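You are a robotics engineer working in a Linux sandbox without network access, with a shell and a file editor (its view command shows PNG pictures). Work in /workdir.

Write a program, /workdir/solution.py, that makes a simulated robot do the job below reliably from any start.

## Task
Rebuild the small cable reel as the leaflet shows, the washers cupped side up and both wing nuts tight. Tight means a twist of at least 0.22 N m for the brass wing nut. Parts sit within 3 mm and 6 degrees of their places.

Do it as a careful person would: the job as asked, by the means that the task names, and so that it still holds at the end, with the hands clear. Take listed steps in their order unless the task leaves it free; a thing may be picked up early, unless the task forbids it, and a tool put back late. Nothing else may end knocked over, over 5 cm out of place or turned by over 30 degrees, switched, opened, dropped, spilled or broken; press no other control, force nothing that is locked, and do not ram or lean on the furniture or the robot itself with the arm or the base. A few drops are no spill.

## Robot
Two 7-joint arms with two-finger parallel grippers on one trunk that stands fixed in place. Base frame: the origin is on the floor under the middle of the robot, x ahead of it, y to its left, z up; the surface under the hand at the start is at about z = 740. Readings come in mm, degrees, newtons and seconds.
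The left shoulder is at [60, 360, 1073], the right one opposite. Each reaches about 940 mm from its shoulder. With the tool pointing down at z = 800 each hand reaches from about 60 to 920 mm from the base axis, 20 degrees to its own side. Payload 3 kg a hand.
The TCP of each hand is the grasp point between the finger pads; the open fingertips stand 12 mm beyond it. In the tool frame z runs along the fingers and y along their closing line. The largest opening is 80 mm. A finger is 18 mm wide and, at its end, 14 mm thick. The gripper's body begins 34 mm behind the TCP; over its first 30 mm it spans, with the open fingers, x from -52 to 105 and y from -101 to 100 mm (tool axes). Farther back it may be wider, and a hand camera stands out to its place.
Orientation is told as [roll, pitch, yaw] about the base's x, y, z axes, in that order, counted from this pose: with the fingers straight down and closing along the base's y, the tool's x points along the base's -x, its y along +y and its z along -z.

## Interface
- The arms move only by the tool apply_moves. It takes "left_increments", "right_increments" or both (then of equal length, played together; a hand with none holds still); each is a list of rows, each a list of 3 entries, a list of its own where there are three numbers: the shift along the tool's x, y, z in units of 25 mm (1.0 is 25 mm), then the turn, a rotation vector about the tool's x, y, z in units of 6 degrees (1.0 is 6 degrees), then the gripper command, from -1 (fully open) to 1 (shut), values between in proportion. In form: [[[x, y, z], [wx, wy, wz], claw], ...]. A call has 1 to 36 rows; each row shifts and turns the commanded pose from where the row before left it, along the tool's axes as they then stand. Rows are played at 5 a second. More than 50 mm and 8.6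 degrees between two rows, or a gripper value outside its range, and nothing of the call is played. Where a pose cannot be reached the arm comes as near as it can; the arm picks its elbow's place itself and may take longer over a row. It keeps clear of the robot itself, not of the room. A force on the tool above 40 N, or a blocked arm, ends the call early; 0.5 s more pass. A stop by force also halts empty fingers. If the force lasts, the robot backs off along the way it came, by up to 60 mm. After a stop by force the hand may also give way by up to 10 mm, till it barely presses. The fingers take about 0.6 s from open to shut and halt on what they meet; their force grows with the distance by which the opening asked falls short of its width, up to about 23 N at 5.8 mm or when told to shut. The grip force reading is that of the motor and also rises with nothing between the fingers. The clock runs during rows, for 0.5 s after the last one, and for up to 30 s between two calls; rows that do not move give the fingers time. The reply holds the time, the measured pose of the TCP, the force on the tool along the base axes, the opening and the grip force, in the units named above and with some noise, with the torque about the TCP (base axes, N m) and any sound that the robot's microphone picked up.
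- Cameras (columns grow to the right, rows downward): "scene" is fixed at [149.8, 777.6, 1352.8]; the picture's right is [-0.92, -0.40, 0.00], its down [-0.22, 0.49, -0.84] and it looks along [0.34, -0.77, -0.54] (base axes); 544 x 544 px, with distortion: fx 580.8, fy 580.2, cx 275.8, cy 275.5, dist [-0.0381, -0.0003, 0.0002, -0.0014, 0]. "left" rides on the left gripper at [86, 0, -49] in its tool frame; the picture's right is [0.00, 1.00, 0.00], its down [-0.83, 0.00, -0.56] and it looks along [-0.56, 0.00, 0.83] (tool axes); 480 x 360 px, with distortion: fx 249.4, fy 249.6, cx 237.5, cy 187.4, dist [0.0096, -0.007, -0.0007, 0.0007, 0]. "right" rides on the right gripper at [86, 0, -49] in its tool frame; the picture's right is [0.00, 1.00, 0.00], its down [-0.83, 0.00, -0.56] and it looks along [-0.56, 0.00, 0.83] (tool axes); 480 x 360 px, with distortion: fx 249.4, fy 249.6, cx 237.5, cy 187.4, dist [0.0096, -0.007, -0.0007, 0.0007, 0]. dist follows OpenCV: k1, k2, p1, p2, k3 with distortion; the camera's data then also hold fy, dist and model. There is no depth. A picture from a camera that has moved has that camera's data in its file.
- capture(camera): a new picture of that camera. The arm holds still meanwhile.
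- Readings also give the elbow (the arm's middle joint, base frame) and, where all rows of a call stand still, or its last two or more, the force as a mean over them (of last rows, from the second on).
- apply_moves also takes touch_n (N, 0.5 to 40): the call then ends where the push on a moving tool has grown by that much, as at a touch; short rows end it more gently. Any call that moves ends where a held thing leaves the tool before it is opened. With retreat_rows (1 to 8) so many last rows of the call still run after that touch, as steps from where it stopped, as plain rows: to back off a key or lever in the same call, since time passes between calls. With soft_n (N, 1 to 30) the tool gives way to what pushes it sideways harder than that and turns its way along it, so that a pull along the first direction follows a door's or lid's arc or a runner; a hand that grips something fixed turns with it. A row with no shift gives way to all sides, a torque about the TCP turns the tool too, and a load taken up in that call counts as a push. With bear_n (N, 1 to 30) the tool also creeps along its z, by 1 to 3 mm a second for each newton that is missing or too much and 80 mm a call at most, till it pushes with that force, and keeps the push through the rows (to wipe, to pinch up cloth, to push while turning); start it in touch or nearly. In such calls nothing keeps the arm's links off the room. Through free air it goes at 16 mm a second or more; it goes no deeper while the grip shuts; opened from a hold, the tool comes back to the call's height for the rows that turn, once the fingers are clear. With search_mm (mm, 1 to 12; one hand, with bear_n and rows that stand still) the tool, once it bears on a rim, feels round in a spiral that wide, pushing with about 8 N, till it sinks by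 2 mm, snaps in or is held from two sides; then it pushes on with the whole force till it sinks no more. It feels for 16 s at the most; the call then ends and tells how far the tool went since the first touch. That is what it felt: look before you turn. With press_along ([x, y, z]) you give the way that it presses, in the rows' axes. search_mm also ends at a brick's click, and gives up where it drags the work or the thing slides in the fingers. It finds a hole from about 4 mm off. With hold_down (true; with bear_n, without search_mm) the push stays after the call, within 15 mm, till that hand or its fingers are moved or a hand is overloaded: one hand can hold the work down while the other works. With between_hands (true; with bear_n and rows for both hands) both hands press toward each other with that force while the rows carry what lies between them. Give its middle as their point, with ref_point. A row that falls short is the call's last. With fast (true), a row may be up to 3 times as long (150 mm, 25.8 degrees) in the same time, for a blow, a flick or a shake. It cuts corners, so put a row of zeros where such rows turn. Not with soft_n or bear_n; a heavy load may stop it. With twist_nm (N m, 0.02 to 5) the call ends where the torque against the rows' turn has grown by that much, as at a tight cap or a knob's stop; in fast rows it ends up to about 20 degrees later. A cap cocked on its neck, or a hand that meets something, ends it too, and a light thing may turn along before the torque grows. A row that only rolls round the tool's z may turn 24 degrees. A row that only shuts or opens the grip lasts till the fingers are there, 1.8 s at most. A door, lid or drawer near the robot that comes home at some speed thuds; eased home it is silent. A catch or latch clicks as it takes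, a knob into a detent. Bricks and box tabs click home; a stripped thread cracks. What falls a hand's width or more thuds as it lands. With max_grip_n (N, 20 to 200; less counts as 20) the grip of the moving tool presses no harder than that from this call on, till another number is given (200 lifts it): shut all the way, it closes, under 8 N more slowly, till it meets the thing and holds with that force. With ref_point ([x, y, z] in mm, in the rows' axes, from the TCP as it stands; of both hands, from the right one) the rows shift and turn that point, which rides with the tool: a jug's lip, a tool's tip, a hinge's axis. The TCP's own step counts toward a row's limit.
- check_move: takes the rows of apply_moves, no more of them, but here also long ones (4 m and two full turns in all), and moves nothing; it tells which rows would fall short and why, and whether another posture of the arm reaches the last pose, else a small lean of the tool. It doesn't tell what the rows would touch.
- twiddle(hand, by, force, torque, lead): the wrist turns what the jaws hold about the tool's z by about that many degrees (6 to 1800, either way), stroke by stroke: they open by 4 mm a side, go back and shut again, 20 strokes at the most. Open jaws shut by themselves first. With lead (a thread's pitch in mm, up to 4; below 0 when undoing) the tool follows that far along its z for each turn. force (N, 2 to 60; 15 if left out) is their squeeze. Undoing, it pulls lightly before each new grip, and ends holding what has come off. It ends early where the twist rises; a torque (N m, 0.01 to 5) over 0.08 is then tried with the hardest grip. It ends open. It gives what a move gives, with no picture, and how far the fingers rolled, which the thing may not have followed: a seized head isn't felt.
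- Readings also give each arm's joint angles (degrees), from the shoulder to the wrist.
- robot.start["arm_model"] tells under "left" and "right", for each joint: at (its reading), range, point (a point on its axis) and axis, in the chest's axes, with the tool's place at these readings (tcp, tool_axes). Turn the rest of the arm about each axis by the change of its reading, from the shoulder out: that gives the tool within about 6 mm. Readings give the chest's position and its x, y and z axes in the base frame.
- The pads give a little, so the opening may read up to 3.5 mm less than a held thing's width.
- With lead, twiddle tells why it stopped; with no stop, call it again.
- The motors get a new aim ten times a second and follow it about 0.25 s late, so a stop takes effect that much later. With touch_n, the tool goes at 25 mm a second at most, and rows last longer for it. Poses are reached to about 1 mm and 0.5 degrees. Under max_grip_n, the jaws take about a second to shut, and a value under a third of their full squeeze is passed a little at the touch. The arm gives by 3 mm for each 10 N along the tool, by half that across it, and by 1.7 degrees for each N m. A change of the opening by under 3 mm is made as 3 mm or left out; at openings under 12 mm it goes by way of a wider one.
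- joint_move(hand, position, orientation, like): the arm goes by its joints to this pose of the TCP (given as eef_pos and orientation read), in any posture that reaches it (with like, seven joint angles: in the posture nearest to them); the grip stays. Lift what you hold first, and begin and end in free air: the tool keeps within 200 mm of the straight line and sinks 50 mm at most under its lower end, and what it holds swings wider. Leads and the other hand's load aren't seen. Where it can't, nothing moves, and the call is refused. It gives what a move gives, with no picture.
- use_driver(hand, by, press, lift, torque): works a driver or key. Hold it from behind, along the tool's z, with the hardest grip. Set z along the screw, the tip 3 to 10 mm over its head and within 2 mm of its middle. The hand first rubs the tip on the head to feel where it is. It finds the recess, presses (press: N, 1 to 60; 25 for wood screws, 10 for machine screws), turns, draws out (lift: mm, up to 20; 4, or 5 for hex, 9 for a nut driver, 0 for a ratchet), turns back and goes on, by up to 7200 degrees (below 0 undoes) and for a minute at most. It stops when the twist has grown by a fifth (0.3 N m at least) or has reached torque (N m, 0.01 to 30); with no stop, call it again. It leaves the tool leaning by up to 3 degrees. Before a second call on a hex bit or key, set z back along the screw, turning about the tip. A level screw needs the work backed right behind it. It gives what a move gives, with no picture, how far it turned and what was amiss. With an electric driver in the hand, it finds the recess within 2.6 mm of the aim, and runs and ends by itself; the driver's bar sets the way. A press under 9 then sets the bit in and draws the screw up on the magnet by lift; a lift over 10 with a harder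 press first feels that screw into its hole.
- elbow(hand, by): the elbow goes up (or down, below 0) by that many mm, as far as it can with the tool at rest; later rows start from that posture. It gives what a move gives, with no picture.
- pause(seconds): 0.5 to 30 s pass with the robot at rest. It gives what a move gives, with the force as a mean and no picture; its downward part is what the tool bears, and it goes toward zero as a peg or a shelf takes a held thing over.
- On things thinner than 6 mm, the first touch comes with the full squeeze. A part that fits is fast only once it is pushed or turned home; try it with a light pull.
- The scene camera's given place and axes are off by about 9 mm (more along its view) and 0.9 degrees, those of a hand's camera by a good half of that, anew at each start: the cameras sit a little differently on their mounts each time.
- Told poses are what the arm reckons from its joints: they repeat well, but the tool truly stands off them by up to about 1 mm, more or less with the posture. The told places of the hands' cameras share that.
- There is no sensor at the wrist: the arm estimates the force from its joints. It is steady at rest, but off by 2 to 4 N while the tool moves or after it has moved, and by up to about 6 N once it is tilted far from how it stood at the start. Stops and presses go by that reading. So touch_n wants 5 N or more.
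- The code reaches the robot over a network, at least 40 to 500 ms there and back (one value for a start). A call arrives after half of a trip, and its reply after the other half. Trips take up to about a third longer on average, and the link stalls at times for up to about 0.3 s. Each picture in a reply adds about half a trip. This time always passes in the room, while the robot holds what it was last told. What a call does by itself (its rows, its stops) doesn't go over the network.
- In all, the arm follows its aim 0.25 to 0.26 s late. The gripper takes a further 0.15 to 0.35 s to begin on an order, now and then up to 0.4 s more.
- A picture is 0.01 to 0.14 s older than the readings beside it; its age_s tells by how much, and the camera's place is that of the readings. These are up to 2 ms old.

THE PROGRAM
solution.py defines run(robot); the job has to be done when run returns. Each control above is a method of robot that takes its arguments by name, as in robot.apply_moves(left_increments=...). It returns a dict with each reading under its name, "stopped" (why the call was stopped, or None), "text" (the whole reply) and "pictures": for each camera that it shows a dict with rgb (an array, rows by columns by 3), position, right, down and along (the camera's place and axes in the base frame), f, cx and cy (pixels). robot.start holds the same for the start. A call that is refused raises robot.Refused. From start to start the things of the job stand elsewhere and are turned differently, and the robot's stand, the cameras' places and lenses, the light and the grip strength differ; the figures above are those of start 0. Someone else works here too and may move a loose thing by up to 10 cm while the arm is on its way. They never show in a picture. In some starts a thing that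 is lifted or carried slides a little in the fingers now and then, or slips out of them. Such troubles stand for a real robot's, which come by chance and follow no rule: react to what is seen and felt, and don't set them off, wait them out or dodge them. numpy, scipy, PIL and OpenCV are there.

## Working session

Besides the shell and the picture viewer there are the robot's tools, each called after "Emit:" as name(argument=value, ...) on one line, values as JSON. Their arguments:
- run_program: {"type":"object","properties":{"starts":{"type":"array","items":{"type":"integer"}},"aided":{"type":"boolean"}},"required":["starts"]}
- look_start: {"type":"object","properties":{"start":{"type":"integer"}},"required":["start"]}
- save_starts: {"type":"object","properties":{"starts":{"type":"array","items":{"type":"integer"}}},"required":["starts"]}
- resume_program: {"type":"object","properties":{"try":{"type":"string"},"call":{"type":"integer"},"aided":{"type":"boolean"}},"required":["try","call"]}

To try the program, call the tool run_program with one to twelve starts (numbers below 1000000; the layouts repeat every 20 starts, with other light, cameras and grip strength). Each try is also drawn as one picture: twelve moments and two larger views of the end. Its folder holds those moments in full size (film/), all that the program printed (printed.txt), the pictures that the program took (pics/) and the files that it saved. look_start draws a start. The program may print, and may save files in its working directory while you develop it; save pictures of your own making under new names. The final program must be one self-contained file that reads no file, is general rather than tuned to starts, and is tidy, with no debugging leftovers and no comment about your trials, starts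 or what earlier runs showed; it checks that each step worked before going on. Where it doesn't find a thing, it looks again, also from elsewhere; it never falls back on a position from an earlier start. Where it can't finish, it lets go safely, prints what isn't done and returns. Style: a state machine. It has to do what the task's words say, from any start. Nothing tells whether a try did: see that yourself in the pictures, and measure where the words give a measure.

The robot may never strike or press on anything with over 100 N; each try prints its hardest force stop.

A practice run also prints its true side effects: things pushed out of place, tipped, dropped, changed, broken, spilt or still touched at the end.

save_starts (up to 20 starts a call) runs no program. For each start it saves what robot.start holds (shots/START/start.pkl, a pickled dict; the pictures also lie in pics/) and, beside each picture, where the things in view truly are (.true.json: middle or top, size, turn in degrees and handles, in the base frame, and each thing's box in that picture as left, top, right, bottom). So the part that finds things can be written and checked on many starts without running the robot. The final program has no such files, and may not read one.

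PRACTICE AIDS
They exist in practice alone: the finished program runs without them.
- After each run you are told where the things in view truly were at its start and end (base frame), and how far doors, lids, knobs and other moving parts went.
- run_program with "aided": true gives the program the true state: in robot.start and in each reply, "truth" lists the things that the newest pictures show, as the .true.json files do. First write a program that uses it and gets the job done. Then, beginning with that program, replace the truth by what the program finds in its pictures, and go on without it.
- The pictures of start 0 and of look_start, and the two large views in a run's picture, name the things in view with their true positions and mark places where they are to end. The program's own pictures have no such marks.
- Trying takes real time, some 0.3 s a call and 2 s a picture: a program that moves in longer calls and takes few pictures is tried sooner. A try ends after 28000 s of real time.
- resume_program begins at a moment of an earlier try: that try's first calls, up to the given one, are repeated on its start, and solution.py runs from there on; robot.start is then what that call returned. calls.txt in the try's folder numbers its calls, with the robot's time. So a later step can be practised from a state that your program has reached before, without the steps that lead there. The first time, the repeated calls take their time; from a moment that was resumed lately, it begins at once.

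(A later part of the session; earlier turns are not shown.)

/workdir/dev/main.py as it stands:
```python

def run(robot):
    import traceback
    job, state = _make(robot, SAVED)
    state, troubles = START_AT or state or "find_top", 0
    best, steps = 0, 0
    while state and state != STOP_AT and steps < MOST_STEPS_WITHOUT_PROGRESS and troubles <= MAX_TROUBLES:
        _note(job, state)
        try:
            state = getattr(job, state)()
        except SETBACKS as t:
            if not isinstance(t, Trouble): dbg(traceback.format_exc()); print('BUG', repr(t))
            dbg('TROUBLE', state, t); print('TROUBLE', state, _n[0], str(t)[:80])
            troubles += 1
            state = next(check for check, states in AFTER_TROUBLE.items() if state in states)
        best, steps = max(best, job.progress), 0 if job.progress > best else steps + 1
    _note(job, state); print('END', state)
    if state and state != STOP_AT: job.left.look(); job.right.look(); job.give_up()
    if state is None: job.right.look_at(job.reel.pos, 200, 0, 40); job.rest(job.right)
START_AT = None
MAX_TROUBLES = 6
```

```bash
cd /workdir; ls src dev; wc -l src/*; cat dev/build.sh; cat src/h_nuts.py
```

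```text
dev:
at.py
b1.py
b2.py
b3.py
base.py
build.sh
c1.py
c2.py
c3.py
c4.py
crop.py
drop.py
e1.py
e2.py
e3.py
e4.py
ed.py
el.py
fk.py
fw.py
g1.py
hooks.py
jt.py
k.py
leans.py
lg.sh
ls.py
ls1.py
main.py
mont.py
n1.py
nb.py
off.py
p1.py
r1.py
r2.py
s1.py
s2.py
s3.py
st.py
t1.py
t2.py
t3.py
t4.py
t5.py
tl.sh
topv.py
touch.py
tp.py
tv.py
tw.py
vis.py
vm.py
w1.py
x.py

src:
a_motion.py
b_vision.py
c_parts.py
c_parts2.py
d_job.py
e_staves.py
f_top.py
g_washers.py
h_nuts.py
i_run.py
   393 src/a_motion.py
   294 src/b_vision.py
   447 src/c_parts.py
   101 src/c_parts2.py
   200 src/d_job.py
   219 src/e_staves.py
   165 src/f_top.py
   224 src/g_washers.py
   286 src/h_nuts.py
    49 src/i_run.py
  2378 total
#!/bin/bash
# usage: build.sh [stop_state] [state file] [extra dev file]
cd /workdir
{ cat src/*.py dev/hooks.py; echo "STOP_AT = '${1}'"; if [ -n "$2" ]; then echo "SAVED = $(cat $2)"; else echo "SAVED = None"; fi; cat dev/main.py; [ -n "$3" ] && cat $3; } > solution.py
python3 -m py_compile solution.py && echo built

    # ------------------------------------------------------------ wing nuts

    def spot_nut(self, view, within=math.inf):
        """Notes where the view shows a loose wing nut no farther than that from the reel's middle, and what lies beside it."""
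        relief = self.relief()
        known = [np.vstack([disc(self.bolt_tip(k) + rise * UP, NUT_SPAN / 2 + 2) for rise in (-14, 13)]) for k in self.nuts_on]
        places = [relief.hit(view, pixel, 8.0) for pixel, _ in brass_patches(view, 40, known=known)]
        places = [p for p in places if norm((p - self.base.pos)[:2]) < within and p[0] < self.base.pos[0] + 260.0]
        dbg("  nuts", places)
        if places:
            places.sort(key=lambda p: norm(p - self.stand_top))
            self.place, self.beside = places[0], [disc(p + 14 * UP, NUT_SPAN / 2) for p in places[1:]]
        return bool(places)

    def find_nut(self):
        if not any(map(self.spot_nut, self.searching())):
            raise Trouble("no wing nut is to be seen")
        return "take_nut"

    def close_views(self, place):
        """Two views of a wing nut from different sides, from where little of it is hidden."""
        hand, relief, tools = self.right, self.relief(), {}
        for yaw in range(-135, 136, 30):
            tools[yaw] = hand.viewpoint(place, 150, hand.easy_yaw(place) + yaw, 30)
            while relief.room(tools[yaw], hand.gap) < 10.0:
                tools[yaw] = tools[yaw].shifted(-10.0 * tools[yaw].axes @ CAMERA_AXIS)
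        costs = {yaw: relief.hidden(tool, disc(place, 15.0)) + 0.02 * abs(yaw) + 0.1 * max(0.0, hand.stretch(tool) - EASY_STRETCH) for yaw, tool in tools.items()}
        pairs = [(a, b) for a, b in itertools.combinations(tools, 2) if 60 <= b - a <= 120]
        for yaw in min(pairs, key=lambda pair: costs[pair[0]] + costs[pair[1]] + 0.1 * abs(pair[1] - pair[0] - 90) + 0.01 * abs(sum(pair))):
            self.go_over(hand, tools[yaw])
            yield hand.look()

    def silhouettes(self, views, place, level):
        """What the views show of the brass at this place, without the tips of the bolts."""
        tips = [np.vstack([disc(self.bolt_tip(k) - depth * UP, 4.5) for depth in (0, 4)]) for k in (0, 1)]
        return [Silhouette(view, place, 30.0, level).without(tips) for view in views]

    def sits_on_bolt(self, nut, number):
        offset = nut.pos - self.bolt_tip(number)
        return nut.tilt < 20.0 and norm(offset[:2]) < 5.0 and offset[2] < -4.5

    def nut_grips(self, nut):
        """Ways to take the nut from above: cost, tool pose, width, opening, how far the fingers reach past it, and the next state."""
        hand, relief = self.right, self.relief(*self.beside)
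        tips = ((-NUT_SPAN / 2, 0, WING_TIP_HEIGHT), (NUT_SPAN / 2, 0, WING_TIP_HEIGHT))
        leans = (0, -8, -14, -20, -26) if nut.tilt > 12 else (0,)
        ways = [(tips, 9.0, offset, roll, lean, 2 * abs(offset) + 10 * (1 - roll)) for offset in (0, -4, 4) for roll in (1.0, 0.5, 0.0) for lean in leans]
        if 70 < nut.tilt < 105:
            ways += [(((0, 0, 0), (0, 0, 16.5)), spare, 0, 0.0, 0, 36 - spare) for spare in (16.0, 11.0)]
        if nut.tilt > 30:
            ways += [(((side * 20.3, 0, 14.2), (side * 12.0, 0, 20.4)), 9.0, 0, 0.0, 0, 45) for side in (-1, 1)]
        for (ends, spare, offset, roll, lean, bother), flip in itertools.product(ways, (90, -90)):
            a, b = nut.out(ends)
            axes = tool_axes((0, 0, heading(b - a) + flip))
            along = (b - a) @ axes
            axes = axes @ turn(roll=np.clip(roll * math.degrees(math.atan(along[2] / along[1])), -35, 35)) @ turn(pitch=lean)
            width, askew = np.abs((b - a) @ axes)[1:]
            deepest = Pose((a + b) / 2, axes) @ Pose((offset, 0, askew / 2 + 10.0 - FINGERTIP))
            depth = next((d for d in np.arange(10.0, 2.4, -0.5) if relief.room(deepest.backed(10.0 - d), width, width + spare) >= 0), None)
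            if depth is None:
                continue
            errand, pitch = "lay_nut", upright_pitch(nut.axes[:, 2] @ axes)
            if ends is tips and -20 < pitch < STEEPEST_PITCH + 26:
                errand = "set_nut" if nut.tilt < 12 else "stand_nut"
                bother += 0.8 * max(0.0, pitch - STEEPEST_PITCH - 10)
            tool = deepest.backed(10.0 - depth)
            cost = bother + 70 * (errand == "lay_nut") + 0.2 * abs(lean) + 2 * askew - 6 * min(depth, 6.0) + hand.strain(tool)
            yield cost, tool, width, width + spare, depth, errand

    def take_nut(self):
        hand = self.right
        nuts = find_nuts(self.silhouettes(list(self.close_views(self.place)), self.place, BRASS))
        self.nuts_on = [k for k in (0, 1) if k in self.nuts_on or any(self.sits_on_bolt(nut, k) for nut in nuts)]
        nuts = [nut for nut in nuts if not any(self.sits_on_bolt(nut, k) for k in (0, 1))]
        if not nuts:
            return self.next_small_part()
        nut = max(nuts, key=lambda nut: nut.out(NUT_MIDDLE)[2] - 0.1 * norm(nut.pos - self.place))
        self.beside = self.beside + nut_parts(*(other for other in nuts if other is not nut))
        grips = list(self.nut_grips(nut))
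        if not grips:
            return self.shove(nut.out(np.vstack(NUT_PARTS)))
        cost, tool, width, opening, depth, errand = min(grips, key=lambda grip: grip[0])
        dbg("  nut grip", cost, tool.pos, 180 - tool.tilt, width, depth, errand)
        hand.set_gap(opening)
        self.go_over(hand, tool.backed(32))
        seen = self.sight_nut_again(nut)
        tool = tool.shifted(at_height(seen.out(NUT_MIDDLE) - nut.out(NUT_MIDDLE), 0))
        hand.steer(tool.backed(depth + 16))
        hand.feel(tool.backed(-1.0 if depth < 5 else 0.7), 2.0, 5.0)
        dbg("  down", hand.true_pos - tool.pos)
        if hand.true_pos[2] > tool.pos[2] + max(2.0, depth - 2.0):
            raise Trouble("the fingers met something over the wing nut")
        self.grip(hand, seen, width, errand)
        dbg("  gap", hand.gap)
        hand.go(hand.aim.backed(10), hand.aim.backed(10).raised(15), step=10)
        return errand

    def sight_nut_again(self, nut):
        """The nut's pose as seen from just above it, if it shows clearly from there."""
        with suppress(Trouble):
            seen, misfit = fit_nut([Silhouette(self.right.look(), nut.out(NUT_MIDDLE), 10.0)], nut, (1, 1, 1, 2, 2, 2))
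            dbg("  nut seen", seen.pos - nut.pos, misfit)
            nut = seen if misfit < 0.2 else nut
        return nut

    def sight_held_nut(self, view):
        """Corrects the nut's place in the hand, if enough of it shows. Upright, it can only have slid down or toward a finger."""
        guess = view.tool @ self.held
        if view.hand.gap < 3.0:
            raise Trouble("the wing nut has left the fingers")
        if self.width > NUT_SPAN - 5.0:
            nut, misfit = fit_nut([Silhouette(view, guess.out(NUT_MIDDLE), 20.0)], guess, (2, 2, 2, 8, 8, 8) if guess.tilt > 12 else (1, 0.02, 3, 1, 1, 1))
            held = view.tool.inverse() @ nut
            dbg("  held nut", held.pos, held.axes[:, 2], held.axes[:, 0], misfit)
            if misfit < 0.35:
                self.held = held

    def lay_nut(self):
        """Lays the nut on the stand with its lower wing over the edge, where the fingers get at the tips of both wings."""
        hand, relief = self.right, self.relief()
        self.sight_held_nut(hand.look())
        bore = TOOL_DOWN @ self.held.axes[:, 2]
        axes = spin(np.cross(bore, UP) / norm(np.cross(bore, UP)) * np.clip(-math.degrees(math.asin(bore[2])), -30, 30)) @ TOOL_DOWN
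        plans = []
        for yaw in range(0, 360, 10):
            tool = Pose((0, 0, 0), turn(yaw=yaw) @ axes)
            nut = tool @ self.held
            wing = -np.sign(nut.axes[2, 0]) * nut.axes[:, 0]
            tool = tool.shifted(self.stand_top + (STAND_RADIUS - 12.5) * toward(heading(wing)) + 8 * UP - nut.out((0, 0, 14)))
            down = -np.sign(nut.axes[2, 1]) * nut.axes[:, 1]
            regrip = np.c_[nut.axes[:, 2], np.cross(down, nut.axes[:, 2]), down] @ turn(pitch=-20)
            regrip = Pose((tool @ self.held).out((0, 0, WING_TIP_HEIGHT)), regrip)
            plans.append((2 * hand.strain(regrip) + max(0.0, -5.0 - relief.room(regrip, 50.0)), tool))
        return self.put_nut_on_stand(plans)

    def put_nut_on_stand(self, plans):
        self.place = self.lower_onto_stand(plans, NUT_PARTS[0], np.vstack(NUT_PARTS)).out(NUT_MIDDLE)
        return "take_nut"

    def stand_nut(self):
        self.sight_held_nut(self.right.look())
        return self.put_nut_on_stand(self.tipping_plans(min(STEEPEST_PITCH, upright_pitch(self.held.axes[:, 2])), 20.0))

    def set_nut(self):
        hand, number = self.right, min({0, 1} - set(self.nuts_on))
        yaw = hand.easy_yaw(self.base.pos) + 15
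        self.held = Pose(self.held.pos, [[0, 1, 0], [1, 0, 0], [0, 0, -1]])
        self.sight_held_nut(hand.look())
        self.go_over(hand, self.over_bolt(number, 28, yaw))
        view = hand.look()
        self.sight_held_nut(view)
        self.sight_reel(view, [block(view.tool @ self.held, (-20, -9, -1), (20, 9, 22))])
        hand.steer(self.over_bolt(number, 12, yaw))
        self.slip_over(hand, lambda rise: self.over_bolt(number, rise, yaw), 3.0, -5.0, -9.0, 5.0)
        dbg("  nut off", (hand.tool @ self.held).pos - self.bolt_tip(number))
        self.release(hand, 14.0)
        self.nuts_on.append(number)
        return "run_down"

    def sight_nut_on_bolt(self, number):
        """Where the nut is on its bolt, and which way its wings point; None if it does not plainly sit there."""
        self.right.set_gap(NUT_SPAN + 14)
        views = list(self.close_views(self.bolt_tip(number)))
        self.sight_reel(views[1])
        tip = self.bolt_tip(number)
        silhouettes = self.silhouettes(views, tip, PALE_BRASS)
        guess = min((Pose(tip - 13 * UP, yaw=yaw) for yaw in range(0, 180, 15)), key=partial(nut_misfit, silhouettes))
        nut, misfit = fit_nut(silhouettes, guess, (1, 1, 5, 1, 1, 20))
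        dbg("  nut on bolt", nut.pos - tip, nut.tilt, nut.yaw, wrap(nut.yaw - self.base.yaw, 180), misfit)
        return Pose(at_height((tip + nut.pos) / 2, nut.pos[2]), yaw=nut.yaw) if misfit < 0.3 and self.sits_on_bolt(nut, number) else None

    def clamp_nut(self, hand, foot, yaw):
        """Takes the nut by its barrel, so that the fingers' edges drive the wings."""
        tool = Pose(foot + (FINGERTIP + 6.5) * UP, tool_axes((0, 0, yaw)))
        hand.go(tool)
        hand.steer(tool)
        hand.open_to(0)
        if abs(hand.gap - 14.5) > 3:
            raise Trouble("the fingers are not on the nut's barrel")

    def reel_swing(self, hand):
        """Keeps track of the reel while the hand is at a nut; gives how far it has turned along since the last look."""
        seen, share = fit(Flange(), [hand.look()], self.reel, (4, 4, 0.5, 0, 0, 6), (14, 8, 4, 2, 1.5), [block(self.reel, (-55, -21, 0), (55, 21, 24))])
        dbg("  swing", seen.pos - self.reel.pos, wrap(seen.yaw - self.reel.yaw), share)
        if share < 0.4:
            raise Trouble("the reel has slipped")
        swing, self.base = wrap(self.base.yaw - seen.yaw), seen.at(self.base.pos[2])
        return swing

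    def spin_nut(self, hand, end, step):
        """Turns the nut on to the end, that far between two looks, and keeps the reel from straying; False if it takes the reel along."""
        while hand.angles[2] > end + 1:
            swing, stray = min(step, hand.angles[2] - end), (self.base.pos - self.home)[:2]
            back = -np.clip(norm(stray) - MOST_SLIDE, 0.0, 1.5 * swing / 180) * toward(heading(stray))
            hand.go(hand.aim.turned(swing / 2).shifted(back / 2), hand.aim.turned(swing).shifted(back - THREAD_LEAD * swing / 360 * UP))
            self.idle_twists.append(hand.read("torque")[2])
            if self.reel_swing(hand) > 6.0:
                return False
        return True

    def twist_home(self, hand, end):
        """Turns the nut on in short steps and presses the reel on the table meanwhile; True if it gets tight.

        The press is straight down, and lighter than what makes the fingers slide down the barrel.
        A nut that drags the pressed reel round with it is tight, whatever the arm feels.
        """
        press = hand.read("ft_force") + np.clip(0.5 * hand.read("grasp_force"), 11.0, 18.0) * UP
        lowest = hand.true_pos[2] - 1.6

        def twist_after(swing):
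            hand.go(hand.aim.shifted((hand.read("ft_force") - press) / ARM_STIFFNESS).turned(swing))
            dbg("  twist", swing, hand.read("torque")[2] - np.median(self.idle_twists), hand.read("ft_force") - press, hand.true_pos[2] - lowest)
            return hand.read("torque")[2] - np.median(self.idle_twists)

        twists, swings, tight = [twist_after(0), twist_after(0)], [0.0], False
        self.reel_swing(hand)
        while not tight and hand.angles[2] > end + 1 and hand.true_pos[2] > lowest:
            twists.append(twist_after(4 if twists[-1] > SNUG_TWIST else 8))
            swings.append(self.reel_swing(hand) if twists[-1] > SNUG_TWIST else 0.0)
            tight = np.median(twists[-3:]) >= FIRM_TWIST or (sum(swings[-2:]) > 3.0 and np.mean(twists[-2:]) > TIGHT_TWIST)
        for _ in range(3):
            if twists[-1] > SNUG_TWIST:
                twists.append(twist_after(-1.5))
        hand.go(hand.aim.at(hand.true_pos[2]))
        return tight

    def screw(self, number, nut, runs_freely):
        """Turns the nut, half a turn at a time, till it is tight."""
        hand = self.right
        easy, yaw, seat = hand.easy_yaw(nut.pos), nut.yaw + 5, self.base.pos[2] + NUT_SEAT
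        offset, slack = at_height(nut.pos - self.bolt_tip(number), 0), nut.pos[2] - seat
        for stroke in range(24):
            start = easy + 65 + wrap(yaw - easy - 65, 180)
            end = max(start - 180, easy - 145)
            foot = at_height(self.bolt_tip(number) + offset, seat + max(slack, 0.0))
            if stroke == 0:
                self.go_over(hand, Pose(foot + 50 * UP, tool_axes((0, 0, start))))
            self.clamp_nut(hand, foot, start)
            if runs_freely and slack > 1.7:
                runs_freely, tight = self.spin_nut(hand, end, 180 if slack > 3.0 else 30), False
            else:
                tight = self.twist_home(hand, end)
            dbg("  stroke", stroke, slack, hand.true_pos, hand.read("ft_force"), hand.read("torque")[2], hand.gap, hand.read("grasp_force"))
            hand.open_to(NUT_SPAN + 14)
            if tight:
                hand.go(hand.aim.raised(45))
                return
            yaw = hand.angles[2]
            slack -= THREAD_LEAD * (start - yaw) / 360
        raise Trouble("the nut does not come down")

    def sight_seated_nut(self, number):
        """The pose of a nut that counts as tight; if it is not down on its washer, it no longer does."""
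        nut = self.sight_nut_on_bolt(number)
        if nut is None or nut.pos[2] > self.base.pos[2] + NUT_SEAT + 1.8:
            self.nuts_tight = [k for k in self.nuts_tight if k != number]
            raise Trouble("a wing nut is not down on its washer")
        return nut

    def run_down(self):
        number = min(set(self.nuts_on) - set(self.nuts_tight))
        nut = self.sight_nut_on_bolt(number)
        if nut is None:
            self.nuts_on.remove(number)
            self.place, self.beside = self.bolt_tip(number), []
            return "take_nut"
        self.screw(number, nut, True)
        self.locate_reel(self.right)
        self.sight_seated_nut(number)
        self.nuts_tight.append(number)
        return self.next_small_part()

    def tighten(self):
        """Tries both nuts again, with the fingers clear of the washers and the reel drawn together."""
        for number in self.nuts_tight:
            self.screw(number, self.sight_seated_nut(number), False)
        return "finish"

    def finish(self):
        self.locate_reel(self.right)
        for number in (0, 1):
            self.sight_seated_nut(number)
        self.rest(self.right)
        print("The reel is rebuilt and both wing nuts are tight.")
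        return None
```

```bash
cd /workdir; cat src/c_parts2.py src/g_washers.py src/i_run.py
```

```text
# ---------------------------------------------------------------- a stave that has fallen

STAVE_HALVES = vec(STAVE_THICKNESS, STAVE_WIDTH, STAVE_BODY) / 2
STAVE_MIDDLE = Pose((0, 0, STAVE_BODY / 2))
STAVE_POINTS = np.vstack([lattice((-6, 6), (-23, 0, 23), np.linspace(-40, 40, 9)), lattice((-6, 6), (-14, 14), (-50, 50))])
RESTING = [turn(), turn(pitch=90), turn(roll=90)]
RACK_BEDS = [Pose((x, y, RACK_HEIGHT + half), turn(roll=end) @ turn(yaw=side + flip)) @ STAVE_MIDDLE.inverse()
             for x in (-60, 60) for y in (-55, 55) for end in (-90, 90) for side, half in ((0, 23), (90, 6)) for flip in (0, 180)]
LEANING = [turn(pitch=pitch) for pitch in (-68, -45, -22, 22, 45, 68)]


class LooseStave(Model):
    """Origin in the middle. Each piece of an edge comes with the normals of the two faces that meet there."""
    either_way = True

    def __init__(self, spacing):
        x, y, z = np.eye(3)
        half, wide, narrow, end = STAVE_THICKNESS / 2, STAVE_WIDTH / 2, TENON_WIDTH / 2, STAVE_BODY / 2 + TENON_LENGTH - 1.0
        pieces = []
        for i, j, k in itertools.product((-1, 1), repeat=3):
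            shoulder = vec(i * half, j * wide, k * STAVE_BODY / 2)
            neck, tip = vec(i * half, j * narrow, shoulder[2]), vec(i * half, j * narrow, k * end)
            for a, b, one, other in ((shoulder, shoulder * (1, 1, 0), i * x, j * y), (shoulder, neck, i * x, k * z), (neck, tip, i * x, j * y),
                                     (tip, tip * (1, 0, 1), i * x, k * z), (shoulder, shoulder * (0, 1, 1), j * y, k * z)):
                count = max(1, round(norm(b - a) / spacing))
                pieces += [np.r_[a + (n + 0.5) / count * (b - a), np.abs(b - a) / norm(b - a), one, other] for n in range(count)]
        self.pieces = np.array(pieces)

    def facing(self, eyes):
        """For each eye and piece, how many of its two faces show."""
        points = self.pieces[:, :3]
        return sum((eyes @ normals.T > (points * normals).sum(1)).astype(np.int8) for normals in (self.pieces[:, 6:9], self.pieces[:, 9:]))

    def outline(self, eye):
        pieces = self.pieces[self.facing(eye) > 0]
        return np.c_[pieces[:, :6], pieces[:, 6:9] + pieces[:, 9:]]


class EdgeMap:
    """How much more of an edge a view shows at each pixel, and in each direction, than round about."""
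    DIRECTIONS = 12

    def __init__(self, view):
        self.view, self.brown = view, view.brown
        down, right = np.gradient(view.log.mean(2))
        layers = []
        for angle in np.arange(self.DIRECTIONS) * 180.0 / self.DIRECTIONS:
            c, s, _ = toward(angle)
            edge = np.clip((np.abs(c * down - s * right) - np.abs(c * right + s * down)) / 0.05, 0, 1).astype(np.float32)
            edge = cv2.GaussianBlur(cv2.dilate(edge, np.ones((3, 3))), (0, 0), 1.0)
            layers.append(edge - cv2.blur(edge, (31, 31)))
        self.layers = np.array(layers)

    def likeness(self, model, middles, axes):
        """How well a stave with these axes, at each of these places, explains the view."""
        view = self.view
        centres = view.project(middles)
        steps = np.stack([view.project(middles + axis) - centres for axis in axes.T], 1)
        pixels = np.round(view.project(middles[:, None] + model.pieces[:, :3] @ axes.T)).astype(int).clip(0, np.subtract(self.brown.shape[::-1], 1))
        layers = np.round(np.arctan2(steps[..., 1], steps[..., 0]) / np.pi * self.DIRECTIONS).astype(int) % self.DIRECTIONS
        which = model.pieces[:, 3:6].argmax(1)
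        weights = (model.facing((view.camera.pos - middles) @ axes) > 0) * np.linalg.norm(steps, axis=2)[:, which]
        edges = (self.layers[layers[:, which], pixels[..., 1], pixels[..., 0]] * weights).sum(1) / weights.sum(1)
        inside = view.sample(self.brown, middles[:, None] + lattice((0,), (-14, 14), (-30, 0, 30)) @ axes.T).mean(1)
        return edges - 0.3 * (1.0 - inside)


def stave_guesses(views, relief, middle, half, postures, blocks):
    """Likely poses of a stave that rests on the relief in one of these postures, the best first."""
    model, maps, cell = LooseStave(13.0), [EdgeMap(view) for view in views], 6.0
    x, y = cell_grid(half, cell)
    places = np.stack([middle[0] + x, middle[1] + y, 0 * x], -1).reshape(-1, 3)
    best, poses = np.zeros(len(places)), np.zeros((len(places), 4, 3))
    for posture in postures:
        for yaw in range(0, 180, 9):
            axes = turn(yaw=yaw) @ posture
            middles = places - relief.above(places[:, None] + STAVE_POINTS @ axes.T)[:, None] * UP
            if yaw == 0:
                shown = np.array([view.sees(middles, blocks) for view in views])
                browns = np.array([view.sample(edges.brown, middles) for view, edges in zip(views, maps)])
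                tried = np.flatnonzero((shown * browns).sum(0) > 1.2)
            scores = np.array([edges.likeness(model, middles[tried], axes) for edges in maps])
            scores = (scores * shown[:, tried]).sum(0) / np.sqrt(len(views) * shown[:, tried].sum(0))
            better = tried[scores > best[tried]]
            best[better] = scores[scores > best[tried]]
            poses[better, 0], poses[better, 1:] = middles[better], axes
    poses = poses.reshape(*x.shape, 4, 3)
    return [(Pose(poses[i, j, 0], poses[i, j, 1:]), best.reshape(x.shape)[i, j]) for i, j in peaks(best.reshape(x.shape), 8, 3)]


def fit_loose_stave(views, guesses, blocks):
    return best_fit(LooseStave(3.0), views, guesses, (8, 8, 8, 12, 12, 12), (6, 4, 3, 2, 1.5), blocks)


def settled(stave):
    """The stave's pose, and others near it in which it lies level."""
    upward = max((sign * axis for axis in stave.axes.T for sign in (-1, 1)), key=lambda axis: axis[2])
    level = Pose(stave.pos, spin(np.degrees(np.cross(upward, UP))) @ stave.axes)
    return [stave, stave.raised(-5), level, level.raised(-5), level.raised(-10)]

    # ------------------------------------------------------------ washers

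    def searching(self):
        """Views of the flange board, which is found anew, and then of the other places where a small part may lie."""
        hand = self.right
        middle = self.tray.out((-30, 0, 0)) if self.tray else at_height(self.stand, BOARD_FACE) - (70, 0, 0)
        for distance in (330, 440):
            view = hand.look_at(middle, distance, hand.bearing(middle), 15, CLEAR_HEIGHT + 10)
            tray = find_board(view, middle, 260.0)
            if tray:
                self.tray = max((tray, tray.turned(180)), key=lambda side: stand_likeness(view, side, self.stand))
                self.stand = self.stand_top
                break
        if self.tray is None:
            raise Trouble("the flange board is not to be seen")
        yield view
        for shift, yaw in (((0, -90, 0), 0), ((0, -90, 0), 70), ((140, -130, 0), 0), ((-90, -130, 0), 0), ((0, 110, 0), 40), ((60, -420, 0), 0)):
            target = self.base.pos + shift
            yield hand.look_at(target, 360, hand.bearing(target) + yaw, 10, CLEAR_HEIGHT + 10)

    def go_over(self, hand, tool):
        """Goes to the pose at a height at which the hand clears what is on the way."""
        relief, start, end = self.relief(), hand.angles, hand.angles_for(tool)
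        height = max(hand.pos[2], tool.pos[2])
        way = [Pose(at_height(hand.pos + part * (tool.pos - hand.pos), height), tool_axes(start + part * (end - start))) for part in np.linspace(0, 1, 25)]
        hand.travel(tool, height + max(0.0, 30.0 - min(relief.room(pose, hand.gap, 40.0) for pose in way)))

    def tipping_plans(self, pitch, offset):
        """Ways to hold the thing over the stand with the hand tipped, that far from the middle toward the hand.

        Tipped in line with the forearm the wrist would flip over, so it is rather tipped across it.
        """
        for yaw in range(70, 191, 10):
            axes = tool_axes((0, pitch, self.right.bearing(self.stand_top) + yaw))
            yield 0.5 * abs(yaw - 110), Pose(self.stand_top - offset * at_height(axes[:, 2], 0) - axes @ self.held.pos, axes)

    def lower_onto_stand(self, plans, footing, outline):
        """Sets the footing of the held thing on the stand, by the best of the plans; each is a cost and a tool pose."""
        hand, relief = self.right, self.relief()
        plans = [(cost, tool.raised(self.stand_top[2] - (tool @ self.held).out(footing)[:, 2].min())) for cost, tool in plans]
        plans.sort(key=lambda plan: plan[0] + hand.strain(plan[1]) - 8.0 * min(0.0, relief.room(plan[1], hand.gap, hand.gap + 14)))
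        for cost, tool in plans[:12]:
            dbg("  put", cost, tool.pos, hand.angles_for(tool), hand.stretch(tool), relief.room(tool, hand.gap, hand.gap + 14))
            tool = tool.raised(-min(0.0, relief.above((tool @ self.held).out(outline)), relief.room(tool, hand.gap)))
            upright = Pose(tool.pos + 50 * UP, tool_axes((0, 0, hand.angles_for(tool)[2])))
            if hand.reaches(upright, tool.raised(50), tool):
                break
        else:
            raise Trouble("the hand cannot set the part on the stand")
        self.go_over(hand, upright)
        hand.go(tool.raised(50))
        hand.raise_elbow()
        hand.steer(tool.raised(18))
        hand.feel(tool.raised(-2), 1.5, 5.0)
        dbg("  down", hand.true_pos - tool.pos)
        place = hand.tool @ self.held
        self.release(hand, 15.0)
        hand.go(hand.aim.raised(60), step=15)
        return place

    def put_down(self):
        """Lays a small part that cannot be placed as it is held on the stand, to be taken anew."""
        bulk = lattice((-12, 12), (-12, 12), (-2, 2))
        self.lower_onto_stand(self.tipping_plans(0.0, 0.0), bulk, bulk)
        return "check_small_parts"

    def shove(self, points):
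        """Pushes a small part that cannot be taken as it lies, with the shut fingers, to where it has more room."""
        hand, relief = self.right, self.relief(*self.beside)
        middle, (bottom, top) = points.mean(0), np.percentile(points[:, 2], (0, 100))
        plans = []
        for angle, flip, aside in itertools.product(range(0, 360, 15), (0, 180), (0, -10, 10)):
            way = 28.0 * toward(angle)
            behind = FINGER_WIDTH / 2 + 4.0 - ((points - middle) @ toward(angle)).min()
            start = Pose(at_height(middle - behind * toward(angle) + aside * toward(angle + 90), top + FINGERTIP), tool_axes((0, 0, angle + flip)))
            sink = min(top - bottom - 3.0, *(relief.room(start.shifted(part * way), 0.0) - 1.5 for part in np.linspace(0, 1.2, 7)))
            crowding = np.mean([relief.above((middle + way + radius * toward(side))[None]) < middle[2] - bottom - 3.0 for radius in (20, 35) for side in range(0, 360, 20)])
            fall = max(0.0, relief.above((middle + way)[None]) - (middle[2] - bottom))
            cost = -2 * min(sink, 6.0) - 3 * relief.freedom(points + 2 * UP, way) + 30 * crowding + fall + 0.3 * abs(aside) + 0.2 * hand.strain(start)
            plans.append((cost, start.raised(-sink), 1.2 * way))
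        cost, start, way = min(plans, key=lambda plan: plan[0])
        dbg("  shove", cost, start.pos, start.yaw, way, top + FINGERTIP - start.pos[2])
        hand.open_to(0)
        self.go_over(hand, start.raised(30))
        hand.steer(start.raised(15))
        if hand.feel(start, 3.0, 5.0):
            hand.feel(start.shifted(way), 3.0, 8.0)
            hand.go(hand.aim.shifted(-0.15 * way))
        hand.go(hand.aim.raised(30))
        return "check_small_parts"

    def check_small_parts(self):
        self.back_off(self.right)
        view = self.locate_reel(self.right)
        if self.held:
            errand, self.errand = self.errand, "put_down"
            return errand
        self.nuts_on = [k for k in (0, 1) if k in self.nuts_tight or has_nut(view, self.bolt_tip(k))]
        self.washers_on = [k for k in (0, 1) if k in self.nuts_on or self.has_washer(view, k)]
        dbg("  on", self.washers_on, self.nuts_on)
        if len(self.washers_on) == 2 and len(self.nuts_on) < 2 and self.spot_nut(view, FLANGE_RADIUS):
            return "take_nut"
        return self.next_small_part()

    def next_small_part(self):
        if len(self.washers_on) < 2:
            return "find_washer"
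        if set(self.nuts_on) - set(self.nuts_tight):
            return "run_down"
        return "find_nut" if len(self.nuts_on) < 2 else "tighten"

    def washer_seat(self, number):
        return Pose(self.bolt_tip(number) - 12 * UP)

    def has_washer(self, view, number):
        place = self.washer_seat(number)
        washer, share = fit(Washer(), [view], place, (2, 2, 2, 4, 4, 0), (5, 3, 2, 1.5), bolt_blocks(self.base))
        dbg("  washer placed", washer.pos - place.pos, washer.tilt, share)
        return share > 0.55 and norm(washer.pos - place.pos) < 4.0

    def find_washer(self):
        for view in self.searching():
            levels = (BOARD_FACE + 8, self.stand_top[2] + 5, self.reel.pos[2] + 5)
            washers = [washer for z in levels for washer in find_washers(view, view.on_level(view.centre, z), 220.0)]
            washers = [washer for washer in washers if all(norm(washer.pos - self.washer_seat(k).pos) > 20.0 for k in self.washers_on)]
            dbg("  washers", [w.pos for w in washers])
            if washers:
                washers.sort(key=lambda washer: norm(washer.pos - self.base.pos))
                self.place, self.beside = washers[-1].pos, [disc(washer.pos, WASHER_RADIUS) for washer in washers[:-1]]
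                return "take_washer"
        raise Trouble("no washer is to be seen")

    def washer_grip(self, washer):
        relief, width, easy = self.relief(*self.beside), 2 * WASHER_RADIUS, self.right.easy_yaw(washer.pos)
        grips = []
        for yaw in range(-135, 136, 15):
            tool = Pose(washer.pos + 4.0 * UP, tool_axes((0, 0, easy + yaw)))
            rise = max(0.0, -relief.room(tool, width, width + 10))
            hidden = relief.hidden(tool.raised(40 + rise), disc(washer.pos, WASHER_RADIUS))
            grips.append((self.right.strain(tool) + 0.05 * abs(yaw) + 10.0 * rise + 3.0 * max(0, hidden - 3), tool.raised(rise), rise))
        cost, tool, rise = min(grips, key=lambda grip: grip[0])
        dbg("  washer grip", cost, rise, tool.yaw)
        if rise > 8.0:
            raise Trouble("there is no room to take the washer")
        return tool, rise > 0

    def take_washer(self):
        hand = self.right
        tool, _ = self.washer_grip(Pose(self.place))
        hand.set_gap(2 * WASHER_RADIUS + 10)
        hand.travel(tool.raised(40), CLEAR_HEIGHT)
        washer, share = fit(Washer(), [hand.look()], Pose(self.place), (5, 5, 5, 2, 2, 0), (12, 6, 3, 2, 1.5))
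        dbg("  washer seen", washer.pos, washer.tilt, share)
        if share < 0.55:
            raise Trouble("the washer is not where it was")
        tool, grounded = self.washer_grip(washer)
        hand.go(tool.at(hand.pos[2]))
        hand.steer(tool.raised(14))
        hand.feel(tool.raised(-2.0 * grounded), 2.0, 5.0)
        self.grip(hand, washer, 2 * WASHER_RADIUS, "set_washer")
        hand.go(hand.aim.raised(25), step=10)
        return "set_washer"

    def sight_held_washer(self, view):
        if not self.sight_held(view, Washer(), (2, 2, 2, 4, 4, 0), 0.5):
            raise Trouble("the washer is not to be seen in the fingers")

    def tip_washer(self):
        """Tips a washer that lies hollow side down in the fingers, against the stand's edge."""
        hand, relief = self.right, self.relief()
        reach, sink = 11.5, 12.5
        tools = [Pose(self.stand_top + (STAND_RADIUS + reach) * toward(yaw), tool_axes((0, 0, yaw))) for yaw in range(0, 360, 10)]
        tools = [Pose(tool.pos - tool.axes @ self.held.pos, tool.axes) for tool in tools]
        tool = min(tools, key=lambda tool: hand.strain(tool) - min(10.0, relief.room(tool.raised(-sink), hand.gap)))
        self.go_over(hand, tool.raised(20))
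        hand.steer(tool.raised(8))
        hand.feel(tool.raised(-sink), 2.0, 20.0)
        tipped = math.degrees(math.atan2(tool.pos[2] - hand.true_pos[2], reach))
        dbg("  flip", hand.true_pos, hand.read("ft_force"), tipped)
        self.held, self.errand = Pose(self.held.pos, turn(pitch=tipped) @ self.held.axes), "flip_washer"
        hand.go(hand.aim.raised(30), step=10)
        return "flip_washer"

    def flip_washer(self):
        """Tips the washer on past upright, and lets it fall over on the stand."""
        rim = disc((0, 0, 0), WASHER_RADIUS)
        self.lower_onto_stand(self.tipping_plans(STEEPEST_PITCH, -10.0), rim, rim)
        return "find_washer"

    def sight_reel(self, view, blocks=()):
        blocks = [*blocks, *bolt_blocks(self.base), *[block(Pose(self.bolt_tip(k)), (-18, -18, -17), (18, 18, -11)) for k in self.washers_on]]
        seen, share = fit(Flange(), [view], self.reel, (6, 6, 1, 0, 0, 4), (14, 8, 4, 2, 1.5), blocks)
        dbg("  reel seen", seen.pos - self.reel.pos, wrap(seen.yaw - self.reel.yaw), share)
        if share < 0.55:
            raise Trouble("the reel is not where it was")
        self.base = seen.raised(-REEL_HEIGHT)

    def over_bolt(self, number, rise, yaw):
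        """The tool pose that holds the thing level, its origin that far above the bolt's tip."""
        axes = tool_axes((0, 0, yaw))
        up = axes @ self.held.axes[:, 2]
        axes = spin(np.degrees(np.cross(up, UP))) @ axes
        return Pose(self.bolt_tip(number) + rise * UP - axes @ self.held.pos, axes)

    def set_washer(self):
        hand, number = self.right, min({0, 1} - set(self.washers_on))
        view = hand.look()
        self.sight_held_washer(view)
        if not is_hollow_up(view, view.tool @ self.held):
            return "tip_washer"
        yaw = hand.bearing(self.base.pos) + 15
        self.go_over(hand, self.over_bolt(number, 40, yaw))
        view = hand.look()
        self.sight_held_washer(view)
        self.sight_reel(view, [block(view.tool @ self.held, (-19, -19, -5), (19, 19, 1))])
        hand.steer(self.over_bolt(number, 16, yaw))
        self.slip_over(hand, lambda rise: self.over_bolt(number, rise, yaw), 7.0, -5.0, -7.0, 5.0)
        self.release(hand)
        hand.go(hand.aim.raised(45), step=15)
        if not self.has_washer(hand.look(), number):
            raise Trouble("the washer does not lie round its bolt")
        self.washers_on.append(number)
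        return self.next_small_part()

    # ------------------------------------------------------------ giving up

    @property
    def progress(self):
        return sum(map(bool, (self.top, self.base, self.top_on))) + sum(map(len, (self.filled, self.washers_on, self.nuts_on, self.nuts_tight)))

    def set_down(self):
        """Lowers whatever a hand still holds onto its board, and lets go there."""
        if self.held:
            hand, spot = (self.right, self.stand_top) if self.top_on else (self.left, self.rack.pos)
            tool = Pose(spot + FINGERTIP * UP, tool_axes((0, 0, hand.easy_yaw(spot))))
            hand.travel(hand.drawn_in(tool.at(TURNING_HEIGHT)), TURNING_HEIGHT)
            hand.feel(tool)
            self.release(hand, 20.0)

    def give_up(self):
        for step in (self.put_top_back, self.set_down, *(partial(move, hand) for move in (self.back_off, self.rest) for hand in (self.left, self.right))):
            with suppress(*SETBACKS):
                step()
        undone = [(6 - len(self.filled), "stave(s) to set"), (1 - self.top_on, "top flange to put on"), (2 - len(self.washers_on), "washer(s) to lay"),
                  (2 - len(self.nuts_tight), "wing nut(s) to tighten"), (1, "last check to pass")]
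        print("Not done:", ", ".join(f"{count} {what}" for count, what in undone if count))


SETBACKS = (Trouble, ValueError, ArithmeticError, cv2.error)
AFTER_TROUBLE = {
    "find_top": ("find_top",),
    "find_base": ("find_base",),
    "check_staves": ("check_staves", "find_rack", "take_stave", "set_stave", "find_stave", "fetch_stave", "rack_stave", "drag_stave"),
    "check_top": ("check_top", "take_top", "set_top"),
    "check_small_parts": ("check_small_parts", "put_down", "find_washer", "take_washer", "set_washer", "tip_washer", "flip_washer",
                          "find_nut", "take_nut", "lay_nut", "stand_nut", "set_nut", "run_down", "tighten", "finish"),
}
MOST_STEPS_WITHOUT_PROGRESS = 45


def run(robot):
    job, state = Job(robot), "find_top"
    best, steps = 0, 0
    while state and steps < MOST_STEPS_WITHOUT_PROGRESS:
        try:
            state = getattr(job, state)()
        except SETBACKS as trouble:
            print(f"{state}: {trouble}")
            state = next(check for check, states in AFTER_TROUBLE.items() if state in states)
        best, steps = max(best, job.progress), 0 if job.progress > best else steps + 1
    if state:
        job.give_up()
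```

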